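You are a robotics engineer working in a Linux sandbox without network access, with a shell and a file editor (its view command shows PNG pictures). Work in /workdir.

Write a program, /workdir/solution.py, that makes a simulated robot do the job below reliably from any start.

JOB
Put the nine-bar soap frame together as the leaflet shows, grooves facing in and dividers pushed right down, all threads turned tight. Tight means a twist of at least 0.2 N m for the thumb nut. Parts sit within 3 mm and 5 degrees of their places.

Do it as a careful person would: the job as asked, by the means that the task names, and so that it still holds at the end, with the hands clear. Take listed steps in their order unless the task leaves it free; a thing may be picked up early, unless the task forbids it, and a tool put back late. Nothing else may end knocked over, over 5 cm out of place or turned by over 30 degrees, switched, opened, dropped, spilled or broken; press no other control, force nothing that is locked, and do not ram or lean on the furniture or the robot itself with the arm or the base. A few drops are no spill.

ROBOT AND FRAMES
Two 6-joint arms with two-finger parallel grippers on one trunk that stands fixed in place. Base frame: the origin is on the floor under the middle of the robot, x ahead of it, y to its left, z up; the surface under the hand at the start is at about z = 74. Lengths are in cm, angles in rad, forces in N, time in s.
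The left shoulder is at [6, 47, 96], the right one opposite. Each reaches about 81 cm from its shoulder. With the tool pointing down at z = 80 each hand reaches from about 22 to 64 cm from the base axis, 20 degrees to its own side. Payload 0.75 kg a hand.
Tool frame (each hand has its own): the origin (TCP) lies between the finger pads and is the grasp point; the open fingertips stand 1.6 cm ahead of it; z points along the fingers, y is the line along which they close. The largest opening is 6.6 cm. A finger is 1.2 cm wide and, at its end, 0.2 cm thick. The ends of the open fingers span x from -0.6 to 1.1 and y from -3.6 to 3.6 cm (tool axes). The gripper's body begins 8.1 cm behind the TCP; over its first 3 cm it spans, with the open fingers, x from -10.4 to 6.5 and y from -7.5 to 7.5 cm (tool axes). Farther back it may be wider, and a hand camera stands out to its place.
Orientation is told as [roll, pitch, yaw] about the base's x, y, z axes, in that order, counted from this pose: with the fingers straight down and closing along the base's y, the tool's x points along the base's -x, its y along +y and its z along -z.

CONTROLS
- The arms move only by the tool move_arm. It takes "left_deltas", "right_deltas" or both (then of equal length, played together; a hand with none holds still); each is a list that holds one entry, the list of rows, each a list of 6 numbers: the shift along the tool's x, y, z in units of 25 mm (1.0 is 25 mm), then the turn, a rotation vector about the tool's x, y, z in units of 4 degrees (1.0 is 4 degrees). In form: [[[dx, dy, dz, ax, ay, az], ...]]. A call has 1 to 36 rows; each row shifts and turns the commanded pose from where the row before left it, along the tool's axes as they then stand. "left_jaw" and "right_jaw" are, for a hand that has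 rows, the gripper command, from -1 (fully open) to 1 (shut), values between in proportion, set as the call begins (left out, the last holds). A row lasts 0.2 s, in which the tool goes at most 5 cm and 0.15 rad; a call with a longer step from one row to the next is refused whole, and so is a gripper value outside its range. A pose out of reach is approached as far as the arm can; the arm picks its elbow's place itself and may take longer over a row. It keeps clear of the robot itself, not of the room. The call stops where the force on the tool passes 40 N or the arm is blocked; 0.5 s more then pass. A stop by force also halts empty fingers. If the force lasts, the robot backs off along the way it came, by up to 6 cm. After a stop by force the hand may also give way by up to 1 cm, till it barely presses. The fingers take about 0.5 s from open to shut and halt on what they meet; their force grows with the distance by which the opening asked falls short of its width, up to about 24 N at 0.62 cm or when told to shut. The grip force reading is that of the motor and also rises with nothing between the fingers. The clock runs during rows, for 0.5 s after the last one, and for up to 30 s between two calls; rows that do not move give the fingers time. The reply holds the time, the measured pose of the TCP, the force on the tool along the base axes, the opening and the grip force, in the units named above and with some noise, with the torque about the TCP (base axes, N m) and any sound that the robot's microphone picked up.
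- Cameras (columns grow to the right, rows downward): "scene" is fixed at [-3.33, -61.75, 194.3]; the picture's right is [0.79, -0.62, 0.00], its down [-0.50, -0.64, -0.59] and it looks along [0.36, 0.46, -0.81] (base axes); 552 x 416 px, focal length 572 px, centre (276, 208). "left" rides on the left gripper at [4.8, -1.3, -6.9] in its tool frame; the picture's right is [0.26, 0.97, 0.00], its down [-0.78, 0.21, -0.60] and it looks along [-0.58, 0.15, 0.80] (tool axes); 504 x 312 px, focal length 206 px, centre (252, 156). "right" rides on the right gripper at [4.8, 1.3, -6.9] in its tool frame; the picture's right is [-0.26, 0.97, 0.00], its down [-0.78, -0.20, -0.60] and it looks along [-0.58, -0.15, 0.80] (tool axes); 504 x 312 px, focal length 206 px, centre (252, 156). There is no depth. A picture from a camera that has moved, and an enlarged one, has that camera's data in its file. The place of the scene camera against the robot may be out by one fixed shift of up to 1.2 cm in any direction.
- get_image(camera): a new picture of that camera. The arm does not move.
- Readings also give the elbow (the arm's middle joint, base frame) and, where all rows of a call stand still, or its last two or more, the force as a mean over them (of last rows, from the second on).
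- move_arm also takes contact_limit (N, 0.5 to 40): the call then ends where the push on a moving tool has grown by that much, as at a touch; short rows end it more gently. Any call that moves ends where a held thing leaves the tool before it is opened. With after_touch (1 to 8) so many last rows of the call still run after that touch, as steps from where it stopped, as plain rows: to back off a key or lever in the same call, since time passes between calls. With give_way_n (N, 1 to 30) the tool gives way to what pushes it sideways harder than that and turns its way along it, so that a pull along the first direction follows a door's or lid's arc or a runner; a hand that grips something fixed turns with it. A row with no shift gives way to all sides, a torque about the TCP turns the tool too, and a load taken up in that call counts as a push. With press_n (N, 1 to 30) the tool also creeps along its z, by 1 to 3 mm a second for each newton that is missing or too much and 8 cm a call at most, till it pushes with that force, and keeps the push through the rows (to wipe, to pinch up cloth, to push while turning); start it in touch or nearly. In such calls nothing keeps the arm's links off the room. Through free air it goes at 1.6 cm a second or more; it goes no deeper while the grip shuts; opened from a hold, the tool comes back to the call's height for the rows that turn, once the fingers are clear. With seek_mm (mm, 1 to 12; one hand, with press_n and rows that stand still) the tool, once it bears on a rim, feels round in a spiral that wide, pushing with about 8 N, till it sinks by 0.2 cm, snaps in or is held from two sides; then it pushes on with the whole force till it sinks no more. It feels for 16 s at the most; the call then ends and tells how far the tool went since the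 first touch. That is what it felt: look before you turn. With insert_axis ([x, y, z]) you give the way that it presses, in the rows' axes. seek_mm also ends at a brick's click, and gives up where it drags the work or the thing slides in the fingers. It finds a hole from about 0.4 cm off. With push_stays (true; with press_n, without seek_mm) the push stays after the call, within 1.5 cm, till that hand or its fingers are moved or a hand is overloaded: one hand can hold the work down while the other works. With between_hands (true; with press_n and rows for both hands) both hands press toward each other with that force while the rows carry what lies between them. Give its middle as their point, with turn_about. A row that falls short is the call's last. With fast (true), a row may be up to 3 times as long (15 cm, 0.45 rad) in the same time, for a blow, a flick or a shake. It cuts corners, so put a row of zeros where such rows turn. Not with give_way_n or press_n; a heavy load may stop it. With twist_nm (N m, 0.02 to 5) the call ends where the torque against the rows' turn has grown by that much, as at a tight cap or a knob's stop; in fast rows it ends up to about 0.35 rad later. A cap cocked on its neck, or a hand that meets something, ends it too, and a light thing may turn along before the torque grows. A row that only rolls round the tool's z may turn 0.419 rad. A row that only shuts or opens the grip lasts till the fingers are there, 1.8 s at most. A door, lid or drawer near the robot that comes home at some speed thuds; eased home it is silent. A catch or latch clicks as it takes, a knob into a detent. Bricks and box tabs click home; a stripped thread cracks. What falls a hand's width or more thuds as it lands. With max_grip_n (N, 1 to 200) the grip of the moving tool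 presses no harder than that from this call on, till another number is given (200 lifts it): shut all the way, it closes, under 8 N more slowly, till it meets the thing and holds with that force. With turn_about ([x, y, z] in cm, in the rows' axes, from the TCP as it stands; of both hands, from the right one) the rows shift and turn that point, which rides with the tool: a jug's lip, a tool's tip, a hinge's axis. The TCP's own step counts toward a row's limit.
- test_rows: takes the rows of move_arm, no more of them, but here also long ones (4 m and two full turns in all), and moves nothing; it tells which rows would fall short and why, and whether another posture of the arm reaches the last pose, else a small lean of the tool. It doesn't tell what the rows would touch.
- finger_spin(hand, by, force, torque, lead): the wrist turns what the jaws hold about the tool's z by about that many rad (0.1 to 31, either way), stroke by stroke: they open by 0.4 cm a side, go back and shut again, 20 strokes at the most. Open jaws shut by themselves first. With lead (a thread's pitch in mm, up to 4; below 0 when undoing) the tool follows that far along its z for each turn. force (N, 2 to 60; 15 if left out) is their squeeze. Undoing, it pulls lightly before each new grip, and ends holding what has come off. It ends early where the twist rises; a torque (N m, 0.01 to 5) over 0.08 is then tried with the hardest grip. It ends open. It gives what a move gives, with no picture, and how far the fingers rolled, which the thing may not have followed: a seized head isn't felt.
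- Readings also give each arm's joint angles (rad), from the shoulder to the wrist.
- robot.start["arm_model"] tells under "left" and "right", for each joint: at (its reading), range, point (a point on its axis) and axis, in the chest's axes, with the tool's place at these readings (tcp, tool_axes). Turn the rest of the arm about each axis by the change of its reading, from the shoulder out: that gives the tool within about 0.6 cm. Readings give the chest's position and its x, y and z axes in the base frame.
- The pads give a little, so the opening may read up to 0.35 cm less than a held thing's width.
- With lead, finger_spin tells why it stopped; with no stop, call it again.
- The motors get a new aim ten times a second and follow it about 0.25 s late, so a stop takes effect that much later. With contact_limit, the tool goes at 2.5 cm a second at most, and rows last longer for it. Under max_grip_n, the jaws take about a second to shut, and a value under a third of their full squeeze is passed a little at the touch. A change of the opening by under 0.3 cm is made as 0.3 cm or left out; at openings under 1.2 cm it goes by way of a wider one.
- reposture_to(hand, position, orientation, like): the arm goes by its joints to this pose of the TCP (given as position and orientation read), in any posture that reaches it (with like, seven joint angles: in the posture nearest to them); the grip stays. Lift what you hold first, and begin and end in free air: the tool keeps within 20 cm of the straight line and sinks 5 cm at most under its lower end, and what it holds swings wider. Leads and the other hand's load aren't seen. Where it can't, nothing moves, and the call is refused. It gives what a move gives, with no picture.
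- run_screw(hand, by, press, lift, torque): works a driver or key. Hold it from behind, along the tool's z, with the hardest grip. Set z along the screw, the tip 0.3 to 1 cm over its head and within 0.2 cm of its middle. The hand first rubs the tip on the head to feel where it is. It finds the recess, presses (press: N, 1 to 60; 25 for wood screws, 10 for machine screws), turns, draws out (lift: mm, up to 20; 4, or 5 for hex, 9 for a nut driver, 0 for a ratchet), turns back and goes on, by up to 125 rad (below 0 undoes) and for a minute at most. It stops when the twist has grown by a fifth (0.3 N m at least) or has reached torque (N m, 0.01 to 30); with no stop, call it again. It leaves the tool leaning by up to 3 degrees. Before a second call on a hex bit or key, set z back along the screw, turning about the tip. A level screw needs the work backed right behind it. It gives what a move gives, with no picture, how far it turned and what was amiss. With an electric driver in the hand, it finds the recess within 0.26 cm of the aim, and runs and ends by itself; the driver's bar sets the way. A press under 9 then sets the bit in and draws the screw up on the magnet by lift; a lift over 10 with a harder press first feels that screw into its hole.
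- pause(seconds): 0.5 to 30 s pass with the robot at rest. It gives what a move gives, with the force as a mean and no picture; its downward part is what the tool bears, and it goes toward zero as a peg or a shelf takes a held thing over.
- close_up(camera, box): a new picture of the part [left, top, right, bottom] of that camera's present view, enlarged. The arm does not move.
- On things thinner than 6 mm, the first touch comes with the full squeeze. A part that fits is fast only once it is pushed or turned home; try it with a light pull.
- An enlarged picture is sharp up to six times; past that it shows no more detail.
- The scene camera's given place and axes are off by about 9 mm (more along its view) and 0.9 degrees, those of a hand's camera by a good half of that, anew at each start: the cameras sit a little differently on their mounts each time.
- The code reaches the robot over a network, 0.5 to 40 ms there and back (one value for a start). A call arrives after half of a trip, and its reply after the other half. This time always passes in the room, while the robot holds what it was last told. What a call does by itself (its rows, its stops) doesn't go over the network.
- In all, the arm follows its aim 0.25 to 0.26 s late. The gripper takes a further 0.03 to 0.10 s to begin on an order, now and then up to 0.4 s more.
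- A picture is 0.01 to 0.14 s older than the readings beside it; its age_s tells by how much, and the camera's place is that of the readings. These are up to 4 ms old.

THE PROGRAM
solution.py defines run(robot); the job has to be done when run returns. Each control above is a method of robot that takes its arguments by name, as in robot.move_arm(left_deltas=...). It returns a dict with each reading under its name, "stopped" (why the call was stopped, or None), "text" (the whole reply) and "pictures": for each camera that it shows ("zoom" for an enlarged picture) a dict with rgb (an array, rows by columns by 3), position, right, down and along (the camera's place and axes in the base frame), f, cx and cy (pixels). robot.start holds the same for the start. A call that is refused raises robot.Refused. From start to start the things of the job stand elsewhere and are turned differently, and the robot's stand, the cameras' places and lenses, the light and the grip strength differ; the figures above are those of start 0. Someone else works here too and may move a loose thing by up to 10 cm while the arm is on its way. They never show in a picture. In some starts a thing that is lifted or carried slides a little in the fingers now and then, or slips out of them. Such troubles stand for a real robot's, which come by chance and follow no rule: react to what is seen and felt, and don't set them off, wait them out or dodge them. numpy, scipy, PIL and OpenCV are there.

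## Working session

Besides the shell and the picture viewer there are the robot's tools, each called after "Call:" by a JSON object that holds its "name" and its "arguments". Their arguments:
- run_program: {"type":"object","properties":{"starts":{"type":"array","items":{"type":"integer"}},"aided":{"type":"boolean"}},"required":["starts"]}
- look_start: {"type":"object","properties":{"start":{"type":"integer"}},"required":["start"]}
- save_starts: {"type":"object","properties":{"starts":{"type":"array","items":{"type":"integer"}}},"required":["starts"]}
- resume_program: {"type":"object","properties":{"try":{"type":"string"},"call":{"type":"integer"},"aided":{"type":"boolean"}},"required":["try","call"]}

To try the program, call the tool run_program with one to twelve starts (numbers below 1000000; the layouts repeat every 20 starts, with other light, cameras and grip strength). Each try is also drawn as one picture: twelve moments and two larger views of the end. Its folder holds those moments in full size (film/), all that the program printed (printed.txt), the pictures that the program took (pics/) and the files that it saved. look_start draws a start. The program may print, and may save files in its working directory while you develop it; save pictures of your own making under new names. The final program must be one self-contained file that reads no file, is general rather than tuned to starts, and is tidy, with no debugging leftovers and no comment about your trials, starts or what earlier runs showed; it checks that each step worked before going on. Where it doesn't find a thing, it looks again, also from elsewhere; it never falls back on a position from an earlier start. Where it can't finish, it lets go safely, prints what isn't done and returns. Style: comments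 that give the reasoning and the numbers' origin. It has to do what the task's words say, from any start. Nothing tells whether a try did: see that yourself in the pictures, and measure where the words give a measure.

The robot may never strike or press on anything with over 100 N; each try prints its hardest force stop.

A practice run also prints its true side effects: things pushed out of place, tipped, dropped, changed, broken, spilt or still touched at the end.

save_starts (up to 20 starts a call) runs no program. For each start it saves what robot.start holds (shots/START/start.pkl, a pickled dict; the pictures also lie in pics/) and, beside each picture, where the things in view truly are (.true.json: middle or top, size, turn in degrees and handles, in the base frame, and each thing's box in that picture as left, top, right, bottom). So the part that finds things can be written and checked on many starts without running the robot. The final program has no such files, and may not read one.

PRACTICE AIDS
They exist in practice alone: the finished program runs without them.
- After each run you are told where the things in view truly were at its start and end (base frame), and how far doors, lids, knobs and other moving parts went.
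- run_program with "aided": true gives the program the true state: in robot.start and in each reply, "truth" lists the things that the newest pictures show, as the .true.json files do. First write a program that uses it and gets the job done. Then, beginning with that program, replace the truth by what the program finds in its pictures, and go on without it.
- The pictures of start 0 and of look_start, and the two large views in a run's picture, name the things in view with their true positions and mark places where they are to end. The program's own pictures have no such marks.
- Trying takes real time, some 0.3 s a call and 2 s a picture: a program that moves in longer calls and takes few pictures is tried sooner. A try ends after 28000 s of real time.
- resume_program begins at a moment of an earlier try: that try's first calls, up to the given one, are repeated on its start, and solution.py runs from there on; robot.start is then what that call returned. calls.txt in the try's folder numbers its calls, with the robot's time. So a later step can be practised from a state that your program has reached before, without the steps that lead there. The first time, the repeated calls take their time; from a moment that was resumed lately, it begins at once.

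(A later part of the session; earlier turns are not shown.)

Call:
{"name": "run_program", "arguments": {"starts": [140,141,142,143,144,145,146,147,148,149,150,154], "aided": true}}

```text
start 140: the program ran to its end; ended at 2640 s after 1201 calls; force stops 0; side effects: slab nut on the floor; picture: runs/032_start140/film.png
truly, at the start (base frame, cm): frame base middle [51.7, -1.7, 78.4], turned 170.0 degrees; frame side middle [53.2, 30.9, 77.1], turned -88.0 degrees; frame side middle [57.6, 31.0, 77.1], turned -88.0 degrees; frame end middle [53.8, -27.5, 77.1], turned -90.0 degrees; frame end middle [58.2, -27.5, 77.1], turned -90.0 degrees; long divider middle [45.6, 30.7, 76.9], turned -88.0 degrees; long divider middle [49.2, 30.8, 76.9], turned -88.0 degrees; cross divider middle [46.2, -27.5, 76.9], turned -90.0 degrees; cross divider middle [49.8, -27.5, 76.9], turned -90.0 degrees; clamp bar middle [41.4, 30.5, 76.2], turned -88.0 degrees; clamp bar middle [30.6, 28.8, 74.6], turned -95.0 degrees; thumb nut middle [32.0, -6.2, 74.8], turned -146.0 degrees; thumb nut middle [39.7, -25.1, 75.6], turned 90.0 degrees; thumb nut middle [38.5, -30.6, 75.6], turned -5.0 degrees; thumb nut middle [69.7, -37.5, 74.8], turned -123.0 degrees; short parts rack middle [48.2, -27.5, 75.1], turned -90.0 degrees
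truly, at the end (base frame, cm): frame base middle [38.6, 1.4, 78.4], turned 180.0 degrees; frame side middle [38.6, -6.7, 77.9], turned 0.0 degrees; frame side middle [38.7, 9.4, 77.9], turned -1.0 degrees; frame end middle [49.1, 1.3, 77.9], turned -90.0 degrees; frame end middle [28.2, 1.5, 77.9], turned 90.0 degrees; long divider middle [38.6, -1.1, 78.1], turned 179.0 degrees; long divider middle [38.7, 4.0, 78.1], turned 179.0 degrees; cross divider middle [35.3, 1.4, 78.1], turned -90.0 degrees; cross divider middle [42.0, 1.4, 78.1], turned -90.0 degrees; clamp bar middle [38.7, -6.6, 80.8], turned 0.0 degrees; clamp bar middle [38.6, 9.5, 80.8], turned 0.0 degrees; thumb nut middle [26.8, -6.6, 82.8], turned -125.0 degrees; thumb nut middle [26.9, 9.5, 82.8], turned 58.0 degrees; thumb nut middle [50.4, -6.7, 82.8], turned -122.0 degrees; long parts rack middle [47.7, 30.7, 75.1], turned -89.0 degrees; short parts rack middle [48.0, -27.5, 75.1], turned -90.0 degrees
truly, parts that move: microwave door turns from 0 (shut) to 100 (open) degrees: 0 at the start, 0 to 0 on the way, 0 at the end
Not done: 1 nut(s) not in place, 4 nut(s) not tight. Last trouble: a nut is nowhere to be seen.
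['nut']
[1176 4227s] TROUBLE a nut is nowhere to be seen
[1198 4248s] found ['nut']
[1198 4248s] TROUBLE a nut is nowhere to be seen
[1201 4253s] end

start 141: the program ran to its end; ended at 1962 s after 851 calls; force stops 0; side effects: none; picture: runs/032_start141/film.png
truly, at the start (base frame, cm): frame base middle [51.2, -0.5, 78.4], turned -90.0 degrees; frame side middle [53.6, 29.5, 77.1], turned -88.0 degrees; frame side middle [58.0, 29.7, 77.1], turned -88.0 degrees; frame end middle [53.8, -27.5, 77.1], turned -90.0 degrees; frame end middle [58.2, -27.5, 77.1], turned -90.0 degrees; long divider middle [46.0, 29.3, 76.9], turned -88.0 degrees; long divider middle [49.6, 29.4, 76.9], turned -88.0 degrees; cross divider middle [46.2, -27.5, 76.9], turned -90.0 degrees; cross divider middle [49.8, -27.5, 76.9], turned -90.0 degrees; clamp bar middle [41.9, 29.1, 76.2], turned -88.0 degrees; clamp bar middle [34.0, 21.1, 75.2], turned -105.0 degrees; thumb nut middle [66.3, -13.3, 74.8], turned -130.0 degrees; thumb nut middle [39.7, -25.1, 75.6], turned 90.0 degrees; thumb nut middle [39.7, -29.9, 75.6], turned 90.0 degrees; thumb nut middle [51.6, -40.2, 74.8], turned -4.0 degrees; short parts rack middle [48.2, -27.5, 75.1], turned -90.0 degrees
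truly, at the end (base frame, cm): frame base middle [37.8, -2.6, 78.4], turned -89.0 degrees; frame side middle [45.9, -2.5, 77.9], turned -89.0 degrees; frame side middle [29.8, -2.7, 77.9], turned 91.0 degrees; frame end middle [38.0, -13.1, 77.9], turned -179.0 degrees; frame end middle [37.8, 7.9, 77.9], turned 0.0 degrees; long divider middle [40.4, -2.6, 78.1], turned 91.0 degrees; long divider middle [35.3, -2.6, 78.1], turned -89.0 degrees; cross divider middle [37.9, -5.9, 78.1], turned -179.0 degrees; cross divider middle [37.9, 0.8, 78.1], turned 1.0 degrees; clamp bar middle [45.9, -2.6, 80.8], turned 91.0 degrees; clamp bar middle [29.9, -2.8, 80.8], turned -89.0 degrees; thumb nut middle [42.6, 2.4, 77.2], turned -48.0 degrees; thumb nut middle [46.0, -14.3, 82.8], turned 117.0 degrees; thumb nut middle [29.6, 9.1, 82.8], turned 63.0 degrees; thumb nut middle [29.9, -14.5, 82.8], turned 29.0 degrees; long parts rack middle [47.8, 29.3, 75.1], turned -88.0 degrees
truly, parts that move: microwave door turns from 0 (shut) to 100 (open) degrees: 0 at the start, 0 to 0 on the way, 0 at the end
Not done: 1 nut(s) not in place, 4 nut(s) not tight. Last trouble: a nut is nowhere to be seen.
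und ['nut']
[830 3564s] TROUBLE a nut is nowhere to be seen
[848 3598s] found ['nut']
[848 3598s] TROUBLE a nut is nowhere to be seen
[851 3602s] end

start 142: the program ran to its end; ended at 974 s after 403 calls; force stops 0; side effects: none; picture: runs/032_start142/film.png
truly, at the start (base frame, cm): frame base middle [49.9, -1.1, 78.4], turned -84.0 degrees; frame side middle [54.6, 29.7, 77.1], turned -88.0 degrees; frame side middle [59.0, 29.9, 77.1], turned -88.0 degrees; frame end middle [53.8, -27.5, 77.1], turned -90.0 degrees; frame end middle [58.2, -27.5, 77.1], turned -90.0 degrees; long divider middle [47.0, 29.4, 76.9], turned -88.0 degrees; long divider middle [50.6, 29.6, 76.9], turned -88.0 degrees; cross divider middle [46.2, -27.5, 76.9], turned -90.0 degrees; cross divider middle [49.8, -27.5, 76.9], turned -90.0 degrees; clamp bar middle [42.8, 29.2, 76.2], turned -88.0 degrees; clamp bar middle [38.8, 29.1, 76.2], turned -88.0 degrees; thumb nut middle [43.1, -44.2, 74.8], turned -24.0 degrees; thumb nut middle [39.7, -25.1, 75.6], turned 90.0 degrees; thumb nut middle [39.7, -29.9, 75.6], turned 90.0 degrees; thumb nut middle [32.2, -14.2, 74.8], turned 106.0 degrees; long parts rack middle [49.0, 29.5, 75.1], turned -88.0 degrees
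truly, at the end (base frame, cm): frame base middle [38.1, -2.1, 78.4], turned -90.0 degrees; frame side middle [46.2, -2.1, 77.9], turned -90.0 degrees; frame side middle [30.1, -2.1, 77.9], turned 90.0 degrees; frame end middle [38.2, -12.5, 77.9], turned 180.0 degrees; frame end middle [32.4, 20.9, 76.3], turned 90.0 degrees; long divider middle [46.9, 29.4, 76.9], turned -87.0 degrees; long divider middle [50.5, 29.6, 76.9], turned -87.0 degrees; cross divider middle [46.3, -27.5, 76.9], turned -90.0 degrees; cross divider middle [49.9, -27.6, 76.9], turned -90.0 degrees; clamp bar middle [42.7, 29.2, 76.2], turned -87.0 degrees; clamp bar middle [38.7, 29.1, 76.2], turned -87.0 degrees; thumb nut middle [43.1, -44.2, 74.8], turned -24.0 degrees; thumb nut middle [39.6, -25.1, 75.6], turned 90.0 degrees; thumb nut middle [39.6, -29.9, 75.6], turned 90.0 degrees; thumb nut middle [32.0, -21.4, 74.8], turned 92.0 degrees; long parts rack middle [48.9, 29.5, 75.1], turned -87.0 degrees
Not done: 1 end(s) not in place, 2 long divider(s) not in place, 2 cross divider(s) not in place, 2 bar(s) not in place, 4 nut(s) not in place, 4 nut(s) not tight. Last trouble: a end is not where it was.
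s] judged {base: array([  0.87,   0.83, 395.  ]), end: array([  0.49,   0.25, 383.  ])}
[390 2239s] TROUBLE a end is not where it was
[403 2306s] end

start 143: the program ran to its end; ended at 987 s after 354 calls; force stops 0; side effects: none; picture: runs/032_start143/film.png
truly, at the start (base frame, cm): frame base middle [45.6, -15.9, 78.4], turned -93.0 degrees; frame side middle [48.8, 14.7, 77.1], turned -92.0 degrees; frame side middle [53.2, 14.6, 77.1], turned -92.0 degrees; frame end middle [48.8, -42.5, 77.1], turned -90.0 degrees; frame end middle [53.2, -42.5, 77.1], turned -90.0 degrees; long divider middle [41.2, 15.0, 76.9], turned -92.0 degrees; long divider middle [44.8, 14.9, 76.9], turned -92.0 degrees; cross divider middle [41.2, -42.5, 76.9], turned -90.0 degrees; cross divider middle [44.8, -42.5, 76.9], turned -90.0 degrees; clamp bar middle [37.0, 15.1, 76.2], turned -92.0 degrees; clamp bar middle [28.7, 7.0, 75.0], turned -88.0 degrees; thumb nut middle [28.6, -16.6, 74.8], turned -21.0 degrees; thumb nut middle [34.7, -40.1, 75.6], turned 90.0 degrees; thumb nut middle [33.9, -48.1, 75.6], turned 157.0 degrees; thumb nut middle [53.5, -57.1, 74.8], turned 97.0 degrees; long parts rack middle [43.2, 14.9, 75.1], turned -92.0 degrees
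truly, at the end (base frame, cm): frame base middle [32.6, -13.8, 78.4], turned -90.0 degrees; frame side middle [24.6, -13.8, 77.9], turned 90.0 degrees; frame side middle [40.7, -13.9, 77.9], turned -90.0 degrees; frame end middle [49.3, -42.6, 77.6], turned -90.0 degrees; frame end middle [32.8, -3.3, 77.9], turned 0.0 degrees; long divider middle [41.1, 15.0, 76.9], turned -92.0 degrees; long divider middle [44.7, 14.9, 76.9], turned -92.0 degrees; cross divider middle [41.2, -42.5, 76.9], turned -90.0 degrees; cross divider middle [44.8, -42.5, 76.9], turned -90.0 degrees; clamp bar middle [36.9, 15.1, 76.2], turned -92.0 degrees; clamp bar middle [26.8, 15.0, 74.6], turned 90.0 degrees; thumb nut middle [26.6, -39.5, 74.8], turned -53.0 degrees; thumb nut middle [34.7, -40.1, 75.6], turned 90.0 degrees; thumb nut middle [33.9, -48.1, 75.6], turned 157.0 degrees; thumb nut middle [53.5, -57.1, 74.8], turned 97.0 degrees; short parts rack middle [43.2, -42.5, 75.1], turned -90.0 degrees
Not done: 1 end(s) not in place, 2 long divider(s) not in place, 2 cross divider(s) not in place, 2 bar(s) not in place, 4 nut(s) not in place, 4 nut(s) not tight. Last trouble: no hand can bring a end from where it lies to where it has to go.
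-0.01 -0.96] TRUE [49.3, -42.6, 77.6] y-90.0 t16
[353 2608s] TROUBLE no hand can bring a end from where it lies to where it has to go
[354 2613s] end

start 144: the program ran to its end; ended at 2120 s after 867 calls; force stops 0; side effects: none; picture: runs/032_start144/film.png
truly, at the start (base frame, cm): frame base middle [46.6, 3.4, 78.4], turned -177.0 degrees; frame side middle [49.5, 30.3, 77.1], turned -91.0 degrees; frame side middle [53.9, 30.3, 77.1], turned -91.0 degrees; frame end middle [48.8, -22.5, 77.1], turned -90.0 degrees; frame end middle [53.2, -22.5, 77.1], turned -90.0 degrees; long divider middle [41.9, 30.5, 76.9], turned -91.0 degrees; long divider middle [45.5, 30.4, 76.9], turned -91.0 degrees; cross divider middle [41.2, -22.5, 76.9], turned -90.0 degrees; cross divider middle [44.8, -22.5, 76.9], turned -90.0 degrees; clamp bar middle [37.7, 30.5, 76.2], turned -91.0 degrees; clamp bar middle [29.2, 35.0, 75.0], turned 81.0 degrees; thumb nut middle [27.3, -6.8, 74.8], turned -19.0 degrees; thumb nut middle [34.7, -20.1, 75.6], turned 90.0 degrees; thumb nut middle [34.7, -24.9, 75.6], turned 90.0 degrees; thumb nut middle [41.9, -35.8, 74.8], turned 25.0 degrees; short parts rack middle [43.2, -22.5, 75.1], turned -90.0 degrees
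truly, at the end (base frame, cm): frame base middle [35.3, 2.2, 78.4], turned -179.0 degrees; frame side middle [35.3, 10.3, 77.9], turned 1.0 degrees; frame side middle [35.4, -5.8, 77.9], turned -179.0 degrees; frame end middle [45.8, 2.3, 77.9], turned -89.0 degrees; frame end middle [24.9, 2.1, 77.9], turned 91.0 degrees; long divider middle [35.3, 4.8, 78.1], turned 1.0 degrees; long divider middle [35.3, -0.3, 78.1], turned 1.0 degrees; cross divider middle [32.0, 2.2, 78.1], turned -90.0 degrees; cross divider middle [38.7, 2.3, 78.1], turned -90.0 degrees; clamp bar middle [35.4, 10.2, 80.8], turned 0.0 degrees; clamp bar middle [35.5, -5.7, 80.8], turned 1.0 degrees; thumb nut middle [23.5, 10.1, 82.8], turned -59.0 degrees; thumb nut middle [23.6, -6.0, 82.8], turned 128.0 degrees; thumb nut middle [44.3, -9.9, 75.2], turned 174.0 degrees; thumb nut middle [47.2, -5.7, 82.8], turned 33.0 degrees; long parts rack middle [43.9, 30.4, 75.1], turned -91.0 degrees
Not done: 1 nut(s) not in place, 4 nut(s) not tight. Last trouble: no hand can bring a nut from where it lies to where it has to go.
  0.99 -0.01] TRUE [44.3, -9.9, 75.2] y174.0 t90
[866 3881s] TROUBLE no hand can bring a nut from where it lies to where it has to go
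[867 3888s] end

start 145: the program ran to its end; ended at 2167 s after 848 calls; force stops 0; side effects: none; picture: runs/032_start145/film.png
truly, at the start (base frame, cm): frame base middle [49.5, -15.5, 78.4], turned -82.0 degrees; frame side middle [50.1, 14.7, 77.1], turned -92.0 degrees; frame side middle [54.5, 14.5, 77.1], turned -92.0 degrees; frame end middle [48.8, -42.5, 77.1], turned -90.0 degrees; frame end middle [53.2, -42.5, 77.1], turned -90.0 degrees; long divider middle [42.5, 14.9, 76.9], turned -92.0 degrees; long divider middle [46.1, 14.8, 76.9], turned -92.0 degrees; cross divider middle [41.2, -42.5, 76.9], turned -90.0 degrees; cross divider middle [44.8, -42.5, 76.9], turned -90.0 degrees; clamp bar middle [38.3, 15.0, 76.2], turned -92.0 degrees; clamp bar middle [31.5, 15.1, 75.7], turned -81.0 degrees; thumb nut middle [31.0, -8.7, 74.8], turned 173.0 degrees; thumb nut middle [34.7, -40.1, 75.6], turned 90.0 degrees; thumb nut middle [34.7, -44.9, 75.6], turned 90.0 degrees; thumb nut middle [37.8, -59.7, 74.8], turned 99.0 degrees; short parts rack middle [43.2, -42.5, 75.1], turned -90.0 degrees
truly, at the end (base frame, cm): frame base middle [33.4, -13.5, 78.4], turned -90.0 degrees; frame side middle [41.5, -13.4, 77.9], turned -90.0 degrees; frame end middle [33.5, -24.0, 77.9], turned -180.0 degrees; frame end middle [33.4, -3.0, 77.9], turned 0.0 degrees; long divider middle [36.0, -13.4, 78.1], turned -90.0 degrees; long divider middle [30.9, -13.5, 78.1], turned -90.0 degrees; cross divider middle [33.5, -10.1, 78.1], turned -180.0 degrees; cross divider middle [33.5, -16.8, 78.1], turned -179.0 degrees; clamp bar middle [41.6, -13.5, 80.8], turned -90.0 degrees; clamp bar middle [25.4, -13.6, 80.8],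 turned 90.0 degrees; thumb nut middle [41.4, -1.7, 82.8], turned -30.0 degrees; thumb nut middle [41.5, -25.2, 82.8], turned 88.0 degrees; thumb nut middle [30.3, -37.4, 75.2], turned 143.0 degrees; thumb nut middle [25.3, -1.7, 82.8], turned -177.0 degrees; short parts rack middle [44.4, -42.4, 75.1], turned -91.0 degrees; long parts rack middle [44.5, 14.8, 75.1], turned -92.0 degrees
Not done: 1 nut(s) not in place, 4 nut(s) not tight. Last trouble: the right arm has no clear way to [ 29. -45.  76.].
nut right 29.2 True [0.37 1.36 1.74] [  82.47 -107.47   38.46]
[847 4125s] TROUBLE the right arm has no clear way to [ 29. -45.  76.]
[848 4132s] end

start 146: the program ran to its end; ended at 1599 s after 801 calls; force stops 0; side effects: none; picture: runs/032_start146/film.png
truly, at the start (base frame, cm): frame base middle [51.2, -0.5, 78.4], turned -90.0 degrees; frame side middle [53.6, 29.7, 77.1], turned -86.0 degrees; frame side middle [57.9, 30.0, 77.1], turned -86.0 degrees; frame end middle [53.8, -27.5, 77.1], turned -90.0 degrees; frame end middle [58.2, -27.5, 77.1], turned -90.0 degrees; long divider middle [46.0, 29.2, 76.9], turned -86.0 degrees; long divider middle [49.6, 29.4, 76.9], turned -86.0 degrees; cross divider middle [46.2, -27.5, 76.9], turned -90.0 degrees; cross divider middle [49.8, -27.5, 76.9], turned -90.0 degrees; clamp bar middle [41.8, 28.9, 76.2], turned -86.0 degrees; clamp bar middle [33.2, 20.6, 74.6], turned -86.0 degrees; thumb nut middle [37.1, -17.9, 75.6], turned -119.0 degrees; thumb nut middle [39.7, -25.1, 75.6], turned 90.0 degrees; thumb nut middle [39.7, -29.9, 75.6], turned 90.0 degrees; thumb nut middle [32.5, -32.8, 74.8], turned -67.0 degrees; long parts rack middle [48.0, 29.3, 75.1], turned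 -86.0 degrees
truly, at the end (base frame, cm): frame base middle [38.1, -2.5, 78.4], turned -91.0 degrees; frame side middle [46.2, -2.6, 77.9], turned -91.0 degrees; frame side middle [30.1, -2.4, 77.9], turned 89.0 degrees; frame end middle [38.2, 7.9, 77.9], turned -1.0 degrees; frame end middle [37.9, -13.0, 77.9], turned 179.0 degrees; long divider middle [35.5, -2.5, 78.1], turned -91.0 degrees; long divider middle [40.6, -2.6, 78.1], turned -91.0 degrees; cross divider middle [38.0, -5.8, 78.1], turned -1.0 degrees; cross divider middle [38.1, 0.9, 78.1], turned 179.0 degrees; clamp bar middle [30.1, -2.4, 80.8], turned -91.0 degrees; clamp bar middle [46.2, -2.8, 80.8], turned 89.0 degrees; thumb nut middle [29.8, -14.2, 82.8], turned -119.0 degrees; thumb nut middle [46.3, 9.1, 82.8], turned 118.0 degrees; thumb nut middle [45.9, -14.5, 82.8], turned -121.0 degrees; long parts rack middle [47.8, 29.3, 75.1], turned -86.0 degrees; short parts rack middle [48.0, -27.5, 75.1], turned -90.0 degrees
The frame is together and all nuts are tight.
586.3
[798 2692s] checkpoint t 1586.3
[798 2692s] checkpoint t 1586.3
[798 2692s] checkpoint t 1586.3
[798 2692s] checkpoint t 1586.3
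[801 2696s] end

start 147: the program ran to its end; ended at 1581 s after 766 calls; force stops 0; side effects: none; picture: runs/032_start147/film.png
truly, at the start (base frame, cm): frame base middle [48.1, -1.8, 78.4], turned -177.0 degrees; frame side middle [50.4, 31.1, 77.1], turned -85.0 degrees; frame side middle [54.8, 31.5, 77.1], turned -85.0 degrees; frame end middle [48.8, -27.5, 77.1], turned -90.0 degrees; frame end middle [53.2, -27.5, 77.1], turned -90.0 degrees; long divider middle [42.8, 30.5, 76.9], turned -85.0 degrees; long divider middle [46.4, 30.8, 76.9], turned -85.0 degrees; cross divider middle [41.2, -27.5, 76.9], turned -90.0 degrees; cross divider middle [44.8, -27.5, 76.9], turned -90.0 degrees; clamp bar middle [38.6, 30.1, 76.2], turned -85.0 degrees; clamp bar middle [27.6, 37.3, 74.6], turned 90.0 degrees; thumb nut middle [42.9, -43.0, 74.8], turned 175.0 degrees; thumb nut middle [34.7, -25.1, 75.6], turned 90.0 degrees; thumb nut middle [34.7, -29.9, 75.6], turned 90.0 degrees; thumb nut middle [27.9, -24.5, 74.8], turned 14.0 degrees; short parts rack middle [43.2, -27.5, 75.1], turned -90.0 degrees
truly, at the end (base frame, cm): frame base middle [35.8, 1.1, 78.4], turned -179.0 degrees; frame side middle [35.8, 9.2, 77.9], turned 1.0 degrees; frame side middle [36.0, -6.9, 77.9], turned -179.0 degrees; frame end middle [46.3, 1.3, 77.9], turned -89.0 degrees; frame end middle [25.4, 1.0, 77.9], turned 91.0 degrees; long divider middle [35.9, -1.3, 78.1], turned 1.0 degrees; long divider middle [35.9, 3.7, 78.1], turned -179.0 degrees; cross divider middle [32.6, 1.1, 78.1], turned -89.0 degrees; cross divider middle [39.3, 1.2, 78.1], turned -89.0 degrees; clamp bar middle [36.0, -6.8, 80.8], turned -179.0 degrees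; clamp bar middle [35.8, 9.1, 80.8], turned 1.0 degrees; thumb nut middle [47.5, 9.3, 82.8], turned -119.0 degrees; thumb nut middle [24.1, -7.1, 82.8], turned 121.0 degrees; thumb nut middle [47.7, -6.8, 82.8], turned 118.0 degrees; long parts rack middle [44.8, 30.6, 75.1], turned -85.0 degrees; short parts rack middle [43.4, -27.5, 75.1], turned -90.0 degrees
The frame is together and all nuts are tight.
566.9
[763 3127s] checkpoint t 1566.9
[763 3127s] checkpoint t 1566.9
[763 3127s] checkpoint t 1566.9
[763 3127s] checkpoint t 1566.9
[766 3132s] end

start 148: the program ran to its end; ended at 1541 s after 847 calls; force stops 0; side effects: none; picture: runs/032_start148/film.png
truly, at the start (base frame, cm): frame base middle [48.4, -12.0, 78.4], turned 11.0 degrees; frame side middle [48.9, 18.8, 77.1], turned -106.0 degrees; frame side middle [53.1, 17.5, 77.1], turned -106.0 degrees; frame end middle [48.8, -37.5, 77.1], turned -90.0 degrees; frame end middle [53.2, -37.5, 77.1], turned -90.0 degrees; long divider middle [41.6, 20.9, 76.9], turned -106.0 degrees; long divider middle [45.0, 19.9, 76.9], turned -106.0 degrees; cross divider middle [41.2, -37.5, 76.9], turned -90.0 degrees; cross divider middle [44.8, -37.5, 76.9], turned -90.0 degrees; clamp bar middle [37.5, 22.1, 76.2], turned -106.0 degrees; clamp bar middle [33.7, 23.2, 76.2], turned -106.0 degrees; thumb nut middle [29.5, -20.0, 74.8], turned 147.0 degrees; thumb nut middle [34.7, -35.1, 75.6], turned 90.0 degrees; thumb nut middle [34.7, -39.9, 75.6], turned 90.0 degrees; thumb nut middle [36.3, -53.1, 74.8], turned -89.0 degrees; short parts rack middle [43.2, -37.5, 75.1], turned -90.0 degrees
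truly, at the end (base frame, cm): frame base middle [37.1, -5.7, 78.4], turned -8.0 degrees; frame side middle [35.9, -13.6, 77.9], turned 172.0 degrees; frame side middle [38.6, -0.8, 76.5], turned 166.0 degrees; frame end middle [48.7, -37.5, 77.1], turned -90.0 degrees; frame end middle [53.0, -37.6, 77.1], turned -90.0 degrees; long divider middle [41.3, 21.0, 76.9], turned -106.0 degrees; long divider middle [44.7, 20.0, 76.9], turned -106.0 degrees; cross divider middle [41.0, -37.5, 76.9], turned -90.0 degrees; cross divider middle [44.6, -37.5, 76.9], turned -90.0 degrees; clamp bar middle [37.3, 22.2, 76.2], turned -106.0 degrees; clamp bar middle [33.4, 23.3, 76.2], turned -106.0 degrees; thumb nut middle [34.5, -35.1, 75.6], turned 90.0 degrees; thumb nut middle [34.5, -39.9, 75.6], turned 90.0 degrees; thumb nut middle [36.3, -53.1, 74.8], turned -89.0 degrees; short parts rack middle [43.0, -37.5, 75.1], turned -90.0 degrees; long parts rack middle [43.2, 20.5, 75.1], turned -106.0 degrees
Not done: 2 end(s) not in place, 2 long divider(s) not in place, 2 cross divider(s) not in place, 2 bar(s) not in place, 4 nut(s) not in place, 4 nut(s) not tight. Last trouble: a base is not where it was.
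39s] judged {end: array([  0.82,   0.66, 411.  ])}
[844 2939s] put down end [ 48.41 -37.67  77.15] TRUE [48.7, -37.5, 77.1] y-90.0 t0
[847 2945s] end

start 149: the program ran to its end; ended at 1944 s after 823 calls; force stops 0; side effects: none; picture: runs/032_start149/film.png
truly, at the start (base frame, cm): frame base middle [57.2, -7.7, 78.4], turned 171.0 degrees; frame side middle [59.0, 22.9, 77.1], turned -86.0 degrees; frame side middle [63.4, 23.2, 77.1], turned -86.0 degrees; frame end middle [58.8, -32.5, 77.1], turned -90.0 degrees; frame end middle [63.2, -32.5, 77.1], turned -90.0 degrees; long divider middle [51.4, 22.3, 76.9], turned -86.0 degrees; long divider middle [55.0, 22.6, 76.9], turned -86.0 degrees; cross divider middle [51.2, -32.5, 76.9], turned -90.0 degrees; cross divider middle [54.8, -32.5, 76.9], turned -90.0 degrees; clamp bar middle [47.3, 22.0, 76.2], turned -86.0 degrees; clamp bar middle [41.5, 27.0, 76.2], turned -87.0 degrees; thumb nut middle [51.3, -48.3, 74.8], turned 66.0 degrees; thumb nut middle [44.7, -30.1, 75.6], turned 90.0 degrees; thumb nut middle [44.7, -34.9, 75.6], turned 90.0 degrees; thumb nut middle [37.0, -29.7, 74.8], turned 60.0 degrees; long parts rack middle [53.4, 22.5, 75.1], turned -86.0 degrees
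truly, at the end (base frame, cm): frame base middle [45.0, -3.8, 78.4], turned 176.0 degrees; frame side middle [45.7, 4.3, 77.9], turned -4.0 degrees; frame side middle [44.4, -11.9, 77.9], turned 176.0 degrees; frame end middle [34.6, -3.1, 77.9], turned 85.0 degrees; frame end middle [55.5, -4.5, 77.9], turned -94.0 degrees; long divider middle [45.2, -1.2, 78.1], turned -4.0 degrees; long divider middle [44.8, -6.3, 78.1], turned 176.0 degrees; cross divider middle [41.7, -3.5, 78.1], turned -94.0 degrees; cross divider middle [48.4, -4.0, 78.1], turned -94.0 degrees; clamp bar middle [45.7, 4.1, 80.8], turned -4.0 degrees; clamp bar middle [44.5, -11.7, 80.8], turned 176.0 degrees; thumb nut middle [35.9, -23.8, 74.8], turned 65.0 degrees; thumb nut middle [32.6, -10.9, 82.8], turned 172.0 degrees; thumb nut middle [37.0, -29.7, 74.8], turned 60.0 degrees; short parts rack middle [53.4, -32.5, 75.1], turned -90.0 degrees; long parts rack middle [53.2, 22.5, 75.1], turned -86.0 degrees
Not done: 3 nut(s) not in place, 4 nut(s) not tight. Last trouble: no hand can bring a nut from where it lies to where it has to go.
] z [0. 0. 1.] TRUE [37.9, -7.5, 76.8] y112.0 t0
[822 3671s] TROUBLE no hand can bring a nut from where it lies to where it has to go
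[823 3677s] end

start 150: the program ran to its end; ended at 1460 s after 641 calls; force stops 0; side effects: none; picture: runs/032_start150/film.png
truly, at the start (base frame, cm): frame base middle [51.5, 3.9, 78.4], turned -81.0 degrees; frame side middle [49.5, 35.7, 77.1], turned -94.0 degrees; frame side middle [53.8, 35.4, 77.1], turned -94.0 degrees; frame end middle [48.8, -22.5, 77.1], turned -90.0 degrees; frame end middle [53.2, -22.5, 77.1], turned -90.0 degrees; long divider middle [41.9, 36.3, 76.9], turned -94.0 degrees; long divider middle [45.5, 36.0, 76.9], turned -94.0 degrees; cross divider middle [41.2, -22.5, 76.9], turned -90.0 degrees; cross divider middle [44.8, -22.5, 76.9], turned -90.0 degrees; clamp bar middle [37.7, 36.6, 76.2], turned -94.0 degrees; clamp bar middle [33.7, 36.9, 76.2], turned -94.0 degrees; thumb nut middle [34.7, -20.1, 75.6], turned 90.0 degrees; thumb nut middle [34.7, -24.9, 75.6], turned 90.0 degrees; thumb nut middle [40.4, -34.0, 74.8], turned 116.0 degrees; long parts rack middle [43.9, 36.1, 75.1], turned -94.0 degrees; short parts rack middle [43.2, -22.5, 75.1], turned -90.0 degrees
truly, at the end (base frame, cm): frame base middle [32.8, 2.9, 78.4], turned -90.0 degrees; frame side middle [40.9, 3.0, 77.9], turned -90.0 degrees; frame side middle [24.7, 2.9, 77.9], turned 90.0 degrees; frame end middle [32.7, 13.4, 77.9], turned 0.0 degrees; frame end middle [32.9, -7.6, 77.9], turned -180.0 degrees; long divider middle [30.3, 2.9, 78.1], turned -89.0 degrees; long divider middle [35.4, 2.9, 78.1], turned 91.0 degrees; cross divider middle [32.8, 6.3, 78.1], turned 1.0 degrees; cross divider middle [32.9, -0.5, 78.1], turned 0.0 degrees; clamp bar middle [37.7, 36.6, 76.2], turned -94.0 degrees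; clamp bar middle [33.7, 36.9, 76.2], turned -94.0 degrees; thumb nut middle [26.7, 27.0, 74.8], turned -158.0 degrees; thumb nut middle [34.7, -20.1, 75.6], turned 90.0 degrees; thumb nut middle [34.6, -24.9, 75.6], turned 89.0 degrees; thumb nut middle [40.4, -34.0, 74.8], turned 116.0 degrees; short parts rack middle [43.2, -22.5, 75.1], turned -90.0 degrees
Not done: 2 bar(s) not in place, 4 nut(s) not in place, 4 nut(s) not tight. Last trouble: the left arm has no clear way to [34. 37. 84.].
3336s] plan bar left 2.5 True [0.76 0.   1.81] [  -0. -164.   -0.]
[638 3342s] TROUBLE the left arm has no clear way to [34. 37. 84.]
[641 3344s] end

start 154: the program ran to its end; ended at 1774 s after 1095 calls; force stops 0; side effects: none; picture: runs/032_start154/film.png
truly, at the start (base frame, cm): frame base middle [50.7, 4.8, 78.4], turned -91.0 degrees; frame side middle [53.0, 34.2, 77.1], turned -91.0 degrees; frame side middle [57.4, 34.2, 77.1], turned -91.0 degrees; frame end middle [53.8, -22.5, 77.1], turned -90.0 degrees; frame end middle [58.2, -22.5, 77.1], turned -90.0 degrees; long divider middle [45.4, 34.4, 76.9], turned -91.0 degrees; long divider middle [49.0, 34.3, 76.9], turned -91.0 degrees; cross divider middle [46.2, -22.5, 76.9], turned -90.0 degrees; cross divider middle [49.8, -22.5, 76.9], turned -90.0 degrees; clamp bar middle [41.2, 34.5, 76.2], turned -91.0 degrees; clamp bar middle [37.2, 34.6, 76.2], turned -91.0 degrees; thumb nut middle [36.0, -31.8, 75.6], turned -29.0 degrees; thumb nut middle [39.7, -20.1, 75.6], turned 90.0 degrees; thumb nut middle [39.7, -24.9, 75.6], turned 90.0 degrees; thumb nut middle [34.2, -25.1, 75.0], turned -165.0 degrees; short parts rack middle [48.2, -22.5, 75.1], turned -90.0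 degrees
truly, at the end (base frame, cm): frame base middle [39.2, 2.8, 78.4], turned -85.0 degrees; frame side middle [47.3, 3.4, 77.9], turned -85.0 degrees; frame side middle [31.1, 2.1, 77.9], turned 95.0 degrees; frame end middle [39.9, -7.7, 77.9], turned -175.0 degrees; frame end middle [38.4, 13.2, 77.9], turned 5.0 degrees; long divider middle [45.4, 34.3, 76.9], turned -91.0 degrees; long divider middle [49.1, 34.3, 76.9], turned -91.0 degrees; cross divider middle [46.2, -22.5, 76.9], turned -90.0 degrees; cross divider middle [49.8, -22.5, 76.9], turned -90.0 degrees; clamp bar middle [41.3, 34.5, 76.2], turned -91.0 degrees; clamp bar middle [37.3, 34.6, 76.2], turned -91.0 degrees; thumb nut middle [36.0, -31.8, 75.6], turned -29.0 degrees; thumb nut middle [39.7, -20.1, 75.6], turned 90.0 degrees; thumb nut middle [39.7, -24.9, 75.6], turned 90.0 degrees; thumb nut middle [34.2, -25.1, 75.0], turned -165.0 degrees; long parts rack middle [47.5, 34.4, 75.1], turned -91.0 degrees
truly, parts that move: microwave door turns from 0 (shut) to 100 (open) degrees: 0 at the start, 0 to 0 on the way, 0 at the end
Not done: 2 long divider(s) not in place, 2 cross divider(s) not in place, 2 bar(s) not in place, 4 nut(s) not in place, 4 nut(s) not tight. Last trouble: the long divider has turned in the fingers so that it cannot be put in.
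g divider: array([  0.95,   0.95, 460.  ])}
[1092 3467s] put down long divider [44.73 34.43 76.92] TRUE [45.4, 34.3, 76.9] y-91.0 t7
[1095 3472s] end
```

```bash
cd /workdir && ls && wc -l src/* && cat lg.sh && cat drops.py && cat devhook.py
```

```text
G.pkl
__pycache__
armerr.pkl
build.sh
cams5.pkl
cams5b.pkl
contrasts.npy
dev.py
devhook.py
dist.py
drops.py
dry.py
ev.py
exp.py
explib.py
explib2.py
final.py
kin.py
lg.sh
mont.py
o1.txt
o2.txt
off.py
off_old.py
old
ov.py
pics
resume.sh
runs
shots
sn.py
snap.py
snaps
solution.py
src
start0
stitch.py
sub.py
t1.py
t10.py
t11.py
t12.py
t13.py
t2.py
t2b.py
t3.py
t4.py
t5.py
t6.py
t7.py
t8.py
t9.py
view
views.py
    83 src/a_geom.py
   222 src/b_model.py
   451 src/c_vision.py
   200 src/d_arm.py
   267 src/e_cell.py
   433 src/f_find.py
    93 src/g_grasp.py
   350 src/h_hands.py
   596 src/i_job.py
  2695 total
#!/bin/sh
# lg.sh run from to
awk -F'[][ ]' -v a=$2 -v b=$3 '$2>=a && $2<=b' runs/$1/log.txt | grep -v -E "servo|twist" | sed 's/array//g; s/  */ /g; s/ [0-9]*s\]/]/; s/np.float64//g' | cut -c1-150


# ---- practice only: lets parts go on purpose, to try the recovery ----
import sys
DROP=dict(rng=None,left={},last=None,p=0.5,rows=(5,26),kinds=ORDER,tighten=False)
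_take_hold=Hands.take_hold
def take_hold(self,arm,part,grip):
    _take_hold(self,arm,part,grip);rng=DROP['rng']
    key=self.progress()
    go=rng.random()<DROP['p'] and DROP['last']!=key and part.kind in DROP['kinds']
    DROP['left'][arm.name]=int(rng.integers(*DROP['rows'])) if go else None
Hands.take_hold=take_hold
_call2=Cell.call
def call2(self,control,**k):
    names=[sys._getframe(i).f_code.co_name for i in range(1,5)]
    for arm in self.arms:
        n=DROP['left'].get(arm.name)
        if control=='move_arm' and arm.held and n is not None and arm.name+'_deltas' in k and ('pick' in names or 'travel' in names):
            rows=k[arm.name+'_deltas'][0]
            if len(rows)<n: DROP['left'][arm.name]=n-len(rows);continue
            DROP['left'][arm.name]=None;DROP['last']=self.progress()
            _call2(self,control,**{**k,arm.name+'_deltas':[rows[:max(n,1)]]})
            say('DROP',arm.held.kind,arm.held.middle)
            still=[[[0.]*6]*3]
            _call2(self,control,**{arm.name+'_deltas':still,arm.name+'_jaw':float(np.clip(1-2*(arm.width+.9)/WIDEST,-1,1))})
            r=_call2(self,control,**{arm.name+'_deltas':still,arm.name+'_jaw':1.0})
            return {**r,'stopped':'dropped on purpose'}
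    return _call2(self,control,**k)
Cell.call=call2
_relocate=Job.relocate
def relocate(self,lost):
    old=list(self.things);_relocate(self,lost)
    for b in self.things:
        if b not in old: say('FOUND',b.kind,b.middle,'x',b.T[:3,0],'z',b.T[:3,2],truth_near(self,b))
    if self.missing(lost.kind): say('NOTFOUND',[(t['centre'],t['yaw'],t['tilt']) for t in truth_list(self.last) if KIND.get(t['name'])==lost.kind])
Job.relocate=relocate
def experiment(job):
    DROP['rng']=np.random.default_rng(int(abs(sum(job.robot.start['left_position']))*1000))
    if not DROP['tighten']: Job.tighten=lambda self,nut,seat:self.tight.append(nut)
    do_job(job)


# ---- development only ----
import pickle, time, os, base64, zlib, traceback
T0=time.time();NCALL=[0]
np.set_printoptions(suppress=True,linewidth=200,precision=2)
def overlay(view,bodies,scene):
    im=cv2.resize(np.clip(view.rgb,0,255).astype(np.uint8),None,fx=2,fy=2,interpolation=cv2.INTER_CUBIC)
    m=Marks(view,bodies,scene,spacing=5) if bodies else None
    if m and m.count:
        m.search(np.maximum(3,3*m.errors()))
        for p,a in zip(m.origin,m.hits()):
            cv2.circle(im,tuple(int(round(v*8)) for v in (p+.5)*2-.5),9,(0,255,0) if a else (255,0,255),-1,cv2.LINE_AA,3)
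    return im
_call=Cell.call
TRUTH={}
def lean_reply(r): return {**{a:b for a,b in r.items() if a!='pictures'},'pictures':{n:{**p,'rgb':int(np.asarray(p['rgb']).sum())} for n,p in (r.get('pictures') or {}).items()}}
def record(control,k,r):
    if not OFFLINE:
        with open('replies.pkl','ab') as f: pickle.dump((NCALL[0],control,k,lean_reply(r)),f)
OFFLINE=False
def call(self,control,**k):
    NCALL[0]+=1;r=_call(self,control,**k);record(control,k,r);self.last={**getattr(self,'last',{}),**{a:b for a,b in r.items() if a!='pictures'}}
    if r.get('stopped'): say('stopped:',r['stopped'])
    for line in r.get('text','').split('\n'):
        if 'sound' in line.lower() or 'heard' in line.lower(): say('TEXT',line[:200])
    return r
Cell.call=call
LOGF=open('log.txt','w')
def say(*a): print(f'[{NCALL[0]} {time.time()-T0:.0f}s]',*a,file=LOGF,flush=True)
Cell.note=lambda self,*a:say(*a)
Cell.verbose=False
_fit=Cell.fit
def fit(self,views,subjects=()):
    r=_fit(self,views,subjects)
    for view in in_turn(views):
        im=overlay(view,self.things,self.scene)
        cv2.putText(im,f'{getattr(view,"n",0)} {self.cameras[view.camera]} '+' '.join(f'{b.kind}:{v[0]:.2f}/{v[1]:.2f}/{v[2]}' for b,v in r.items()),(5,22),0,.75,(255,255,0),2)
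        n=getattr(view,'n',NCALL[0]);cv2.imwrite(f'o{n:04d}.jpg',im[...,::-1],[1,80])
    return r
Cell.fit=fit
_picture=Cell.picture
def picture(self,*a):
    v=_picture(self,*a)
    if v: v.n=NCALL[0]
    return v
Cell.picture=picture
KIND={'frame base':'base','frame side':'side','frame end':'end','long divider':'long divider','cross divider':'cross divider','clamp bar':'bar','thumb nut':'nut'}
def truth_list(r):
    t=r.get('truth') or []
    return t['things'] if isinstance(t,dict) else t
def truth_near(c,part):
    ts=[t for t in truth_list(c.last) if KIND.get(t['name'])==part.kind]
    if not ts: return ''
    t=min(ts,key=lambda t:norm(part.middle-t['centre']));return f"TRUE {t['centre']} y{t['yaw']} t{t['tilt']}"
def show(T):
    s=step_between(np.eye(4),T);return f'{s[:3]} {s[3:]/DEG}'
Body.__repr__=lambda b:b.kind
def _flat(o,memo):
    if id(o) in memo: return ('ref',memo[id(o)])
    if isinstance(o,Shape): return ('shape',[k for k,v in SHAPES.items() if v is o][0])
    if type(o).__name__ in('Body','Linkage','Arm','Belief','View','Job','Grip'):
        memo[id(o)]=len(memo);i=memo[id(o)]
        return ('obj',type(o).__name__,i,[(k,_flat(v,memo)) for k,v in o.__dict__.items() if k not in('robot','rgb','blurred','last')])
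    if isinstance(o,(list,tuple)): return (type(o).__name__,[_flat(v,memo) for v in o])
    if isinstance(o,dict): return ('dict',[(_flat(k,memo),_flat(v,memo)) for k,v in o.items()])
    return ('raw',o)
def _build(t,memo):
    if t[0]=='ref': return memo[t[1]]
    if t[0]=='shape': return SHAPES[t[1]]
    if t[0]=='obj':
        o=memo[t[2]]=object.__new__(globals()[t[1]])
        for k,v in t[3]: o.__dict__[k]=_build(v,memo)
        return o
    if t[0] in('list','tuple'): return {'list':list,'tuple':tuple}[t[0]](_build(v,memo) for v in t[1])
    if t[0]=='dict': return {_build(k,memo):_build(v,memo) for k,v in t[1]}
    return t[1]
def checkpoint(self):
    open(f'ck{NCALL[0]:04d}.bin','wb').write(zlib.compress(pickle.dumps((NCALL[0],_flat(self,{})))));say('checkpoint t',self.last.get('t'))
Job.checkpoint=checkpoint
_recover=Job.recover
def recover(self,trouble):
    self.lost=(getattr(trouble,'parts',[]) or [None])[0]
    if not OFFLINE: open(f'tr{NCALL[0]:04d}.bin','wb').write(zlib.compress(pickle.dumps((NCALL[0],_flat(self,{})))))
    _recover(self,trouble)
Job.recover=recover
def load_job(data,robot):
    NCALL[0],t=pickle.loads(zlib.decompress(data));job=_build(t,{});job.robot=robot;return job
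RESUME=None
_work=Job.work
def work(self):
    try: return _work(self)
    except Exception:
        say(traceback.format_exc()[-1200:]);raise
Job.work=work
def run(robot):
    record('start',{},robot.start)
    try:
        if RESUME: job=load_job(base64.b64decode(RESUME),robot)
        else:
            job=Job(robot)
        (globals().get('experiment') or do_job)(job)
    except Exception:
        say(traceback.format_exc()[-900:])
    say('end');print(open('log.txt').read()[-150:])
```

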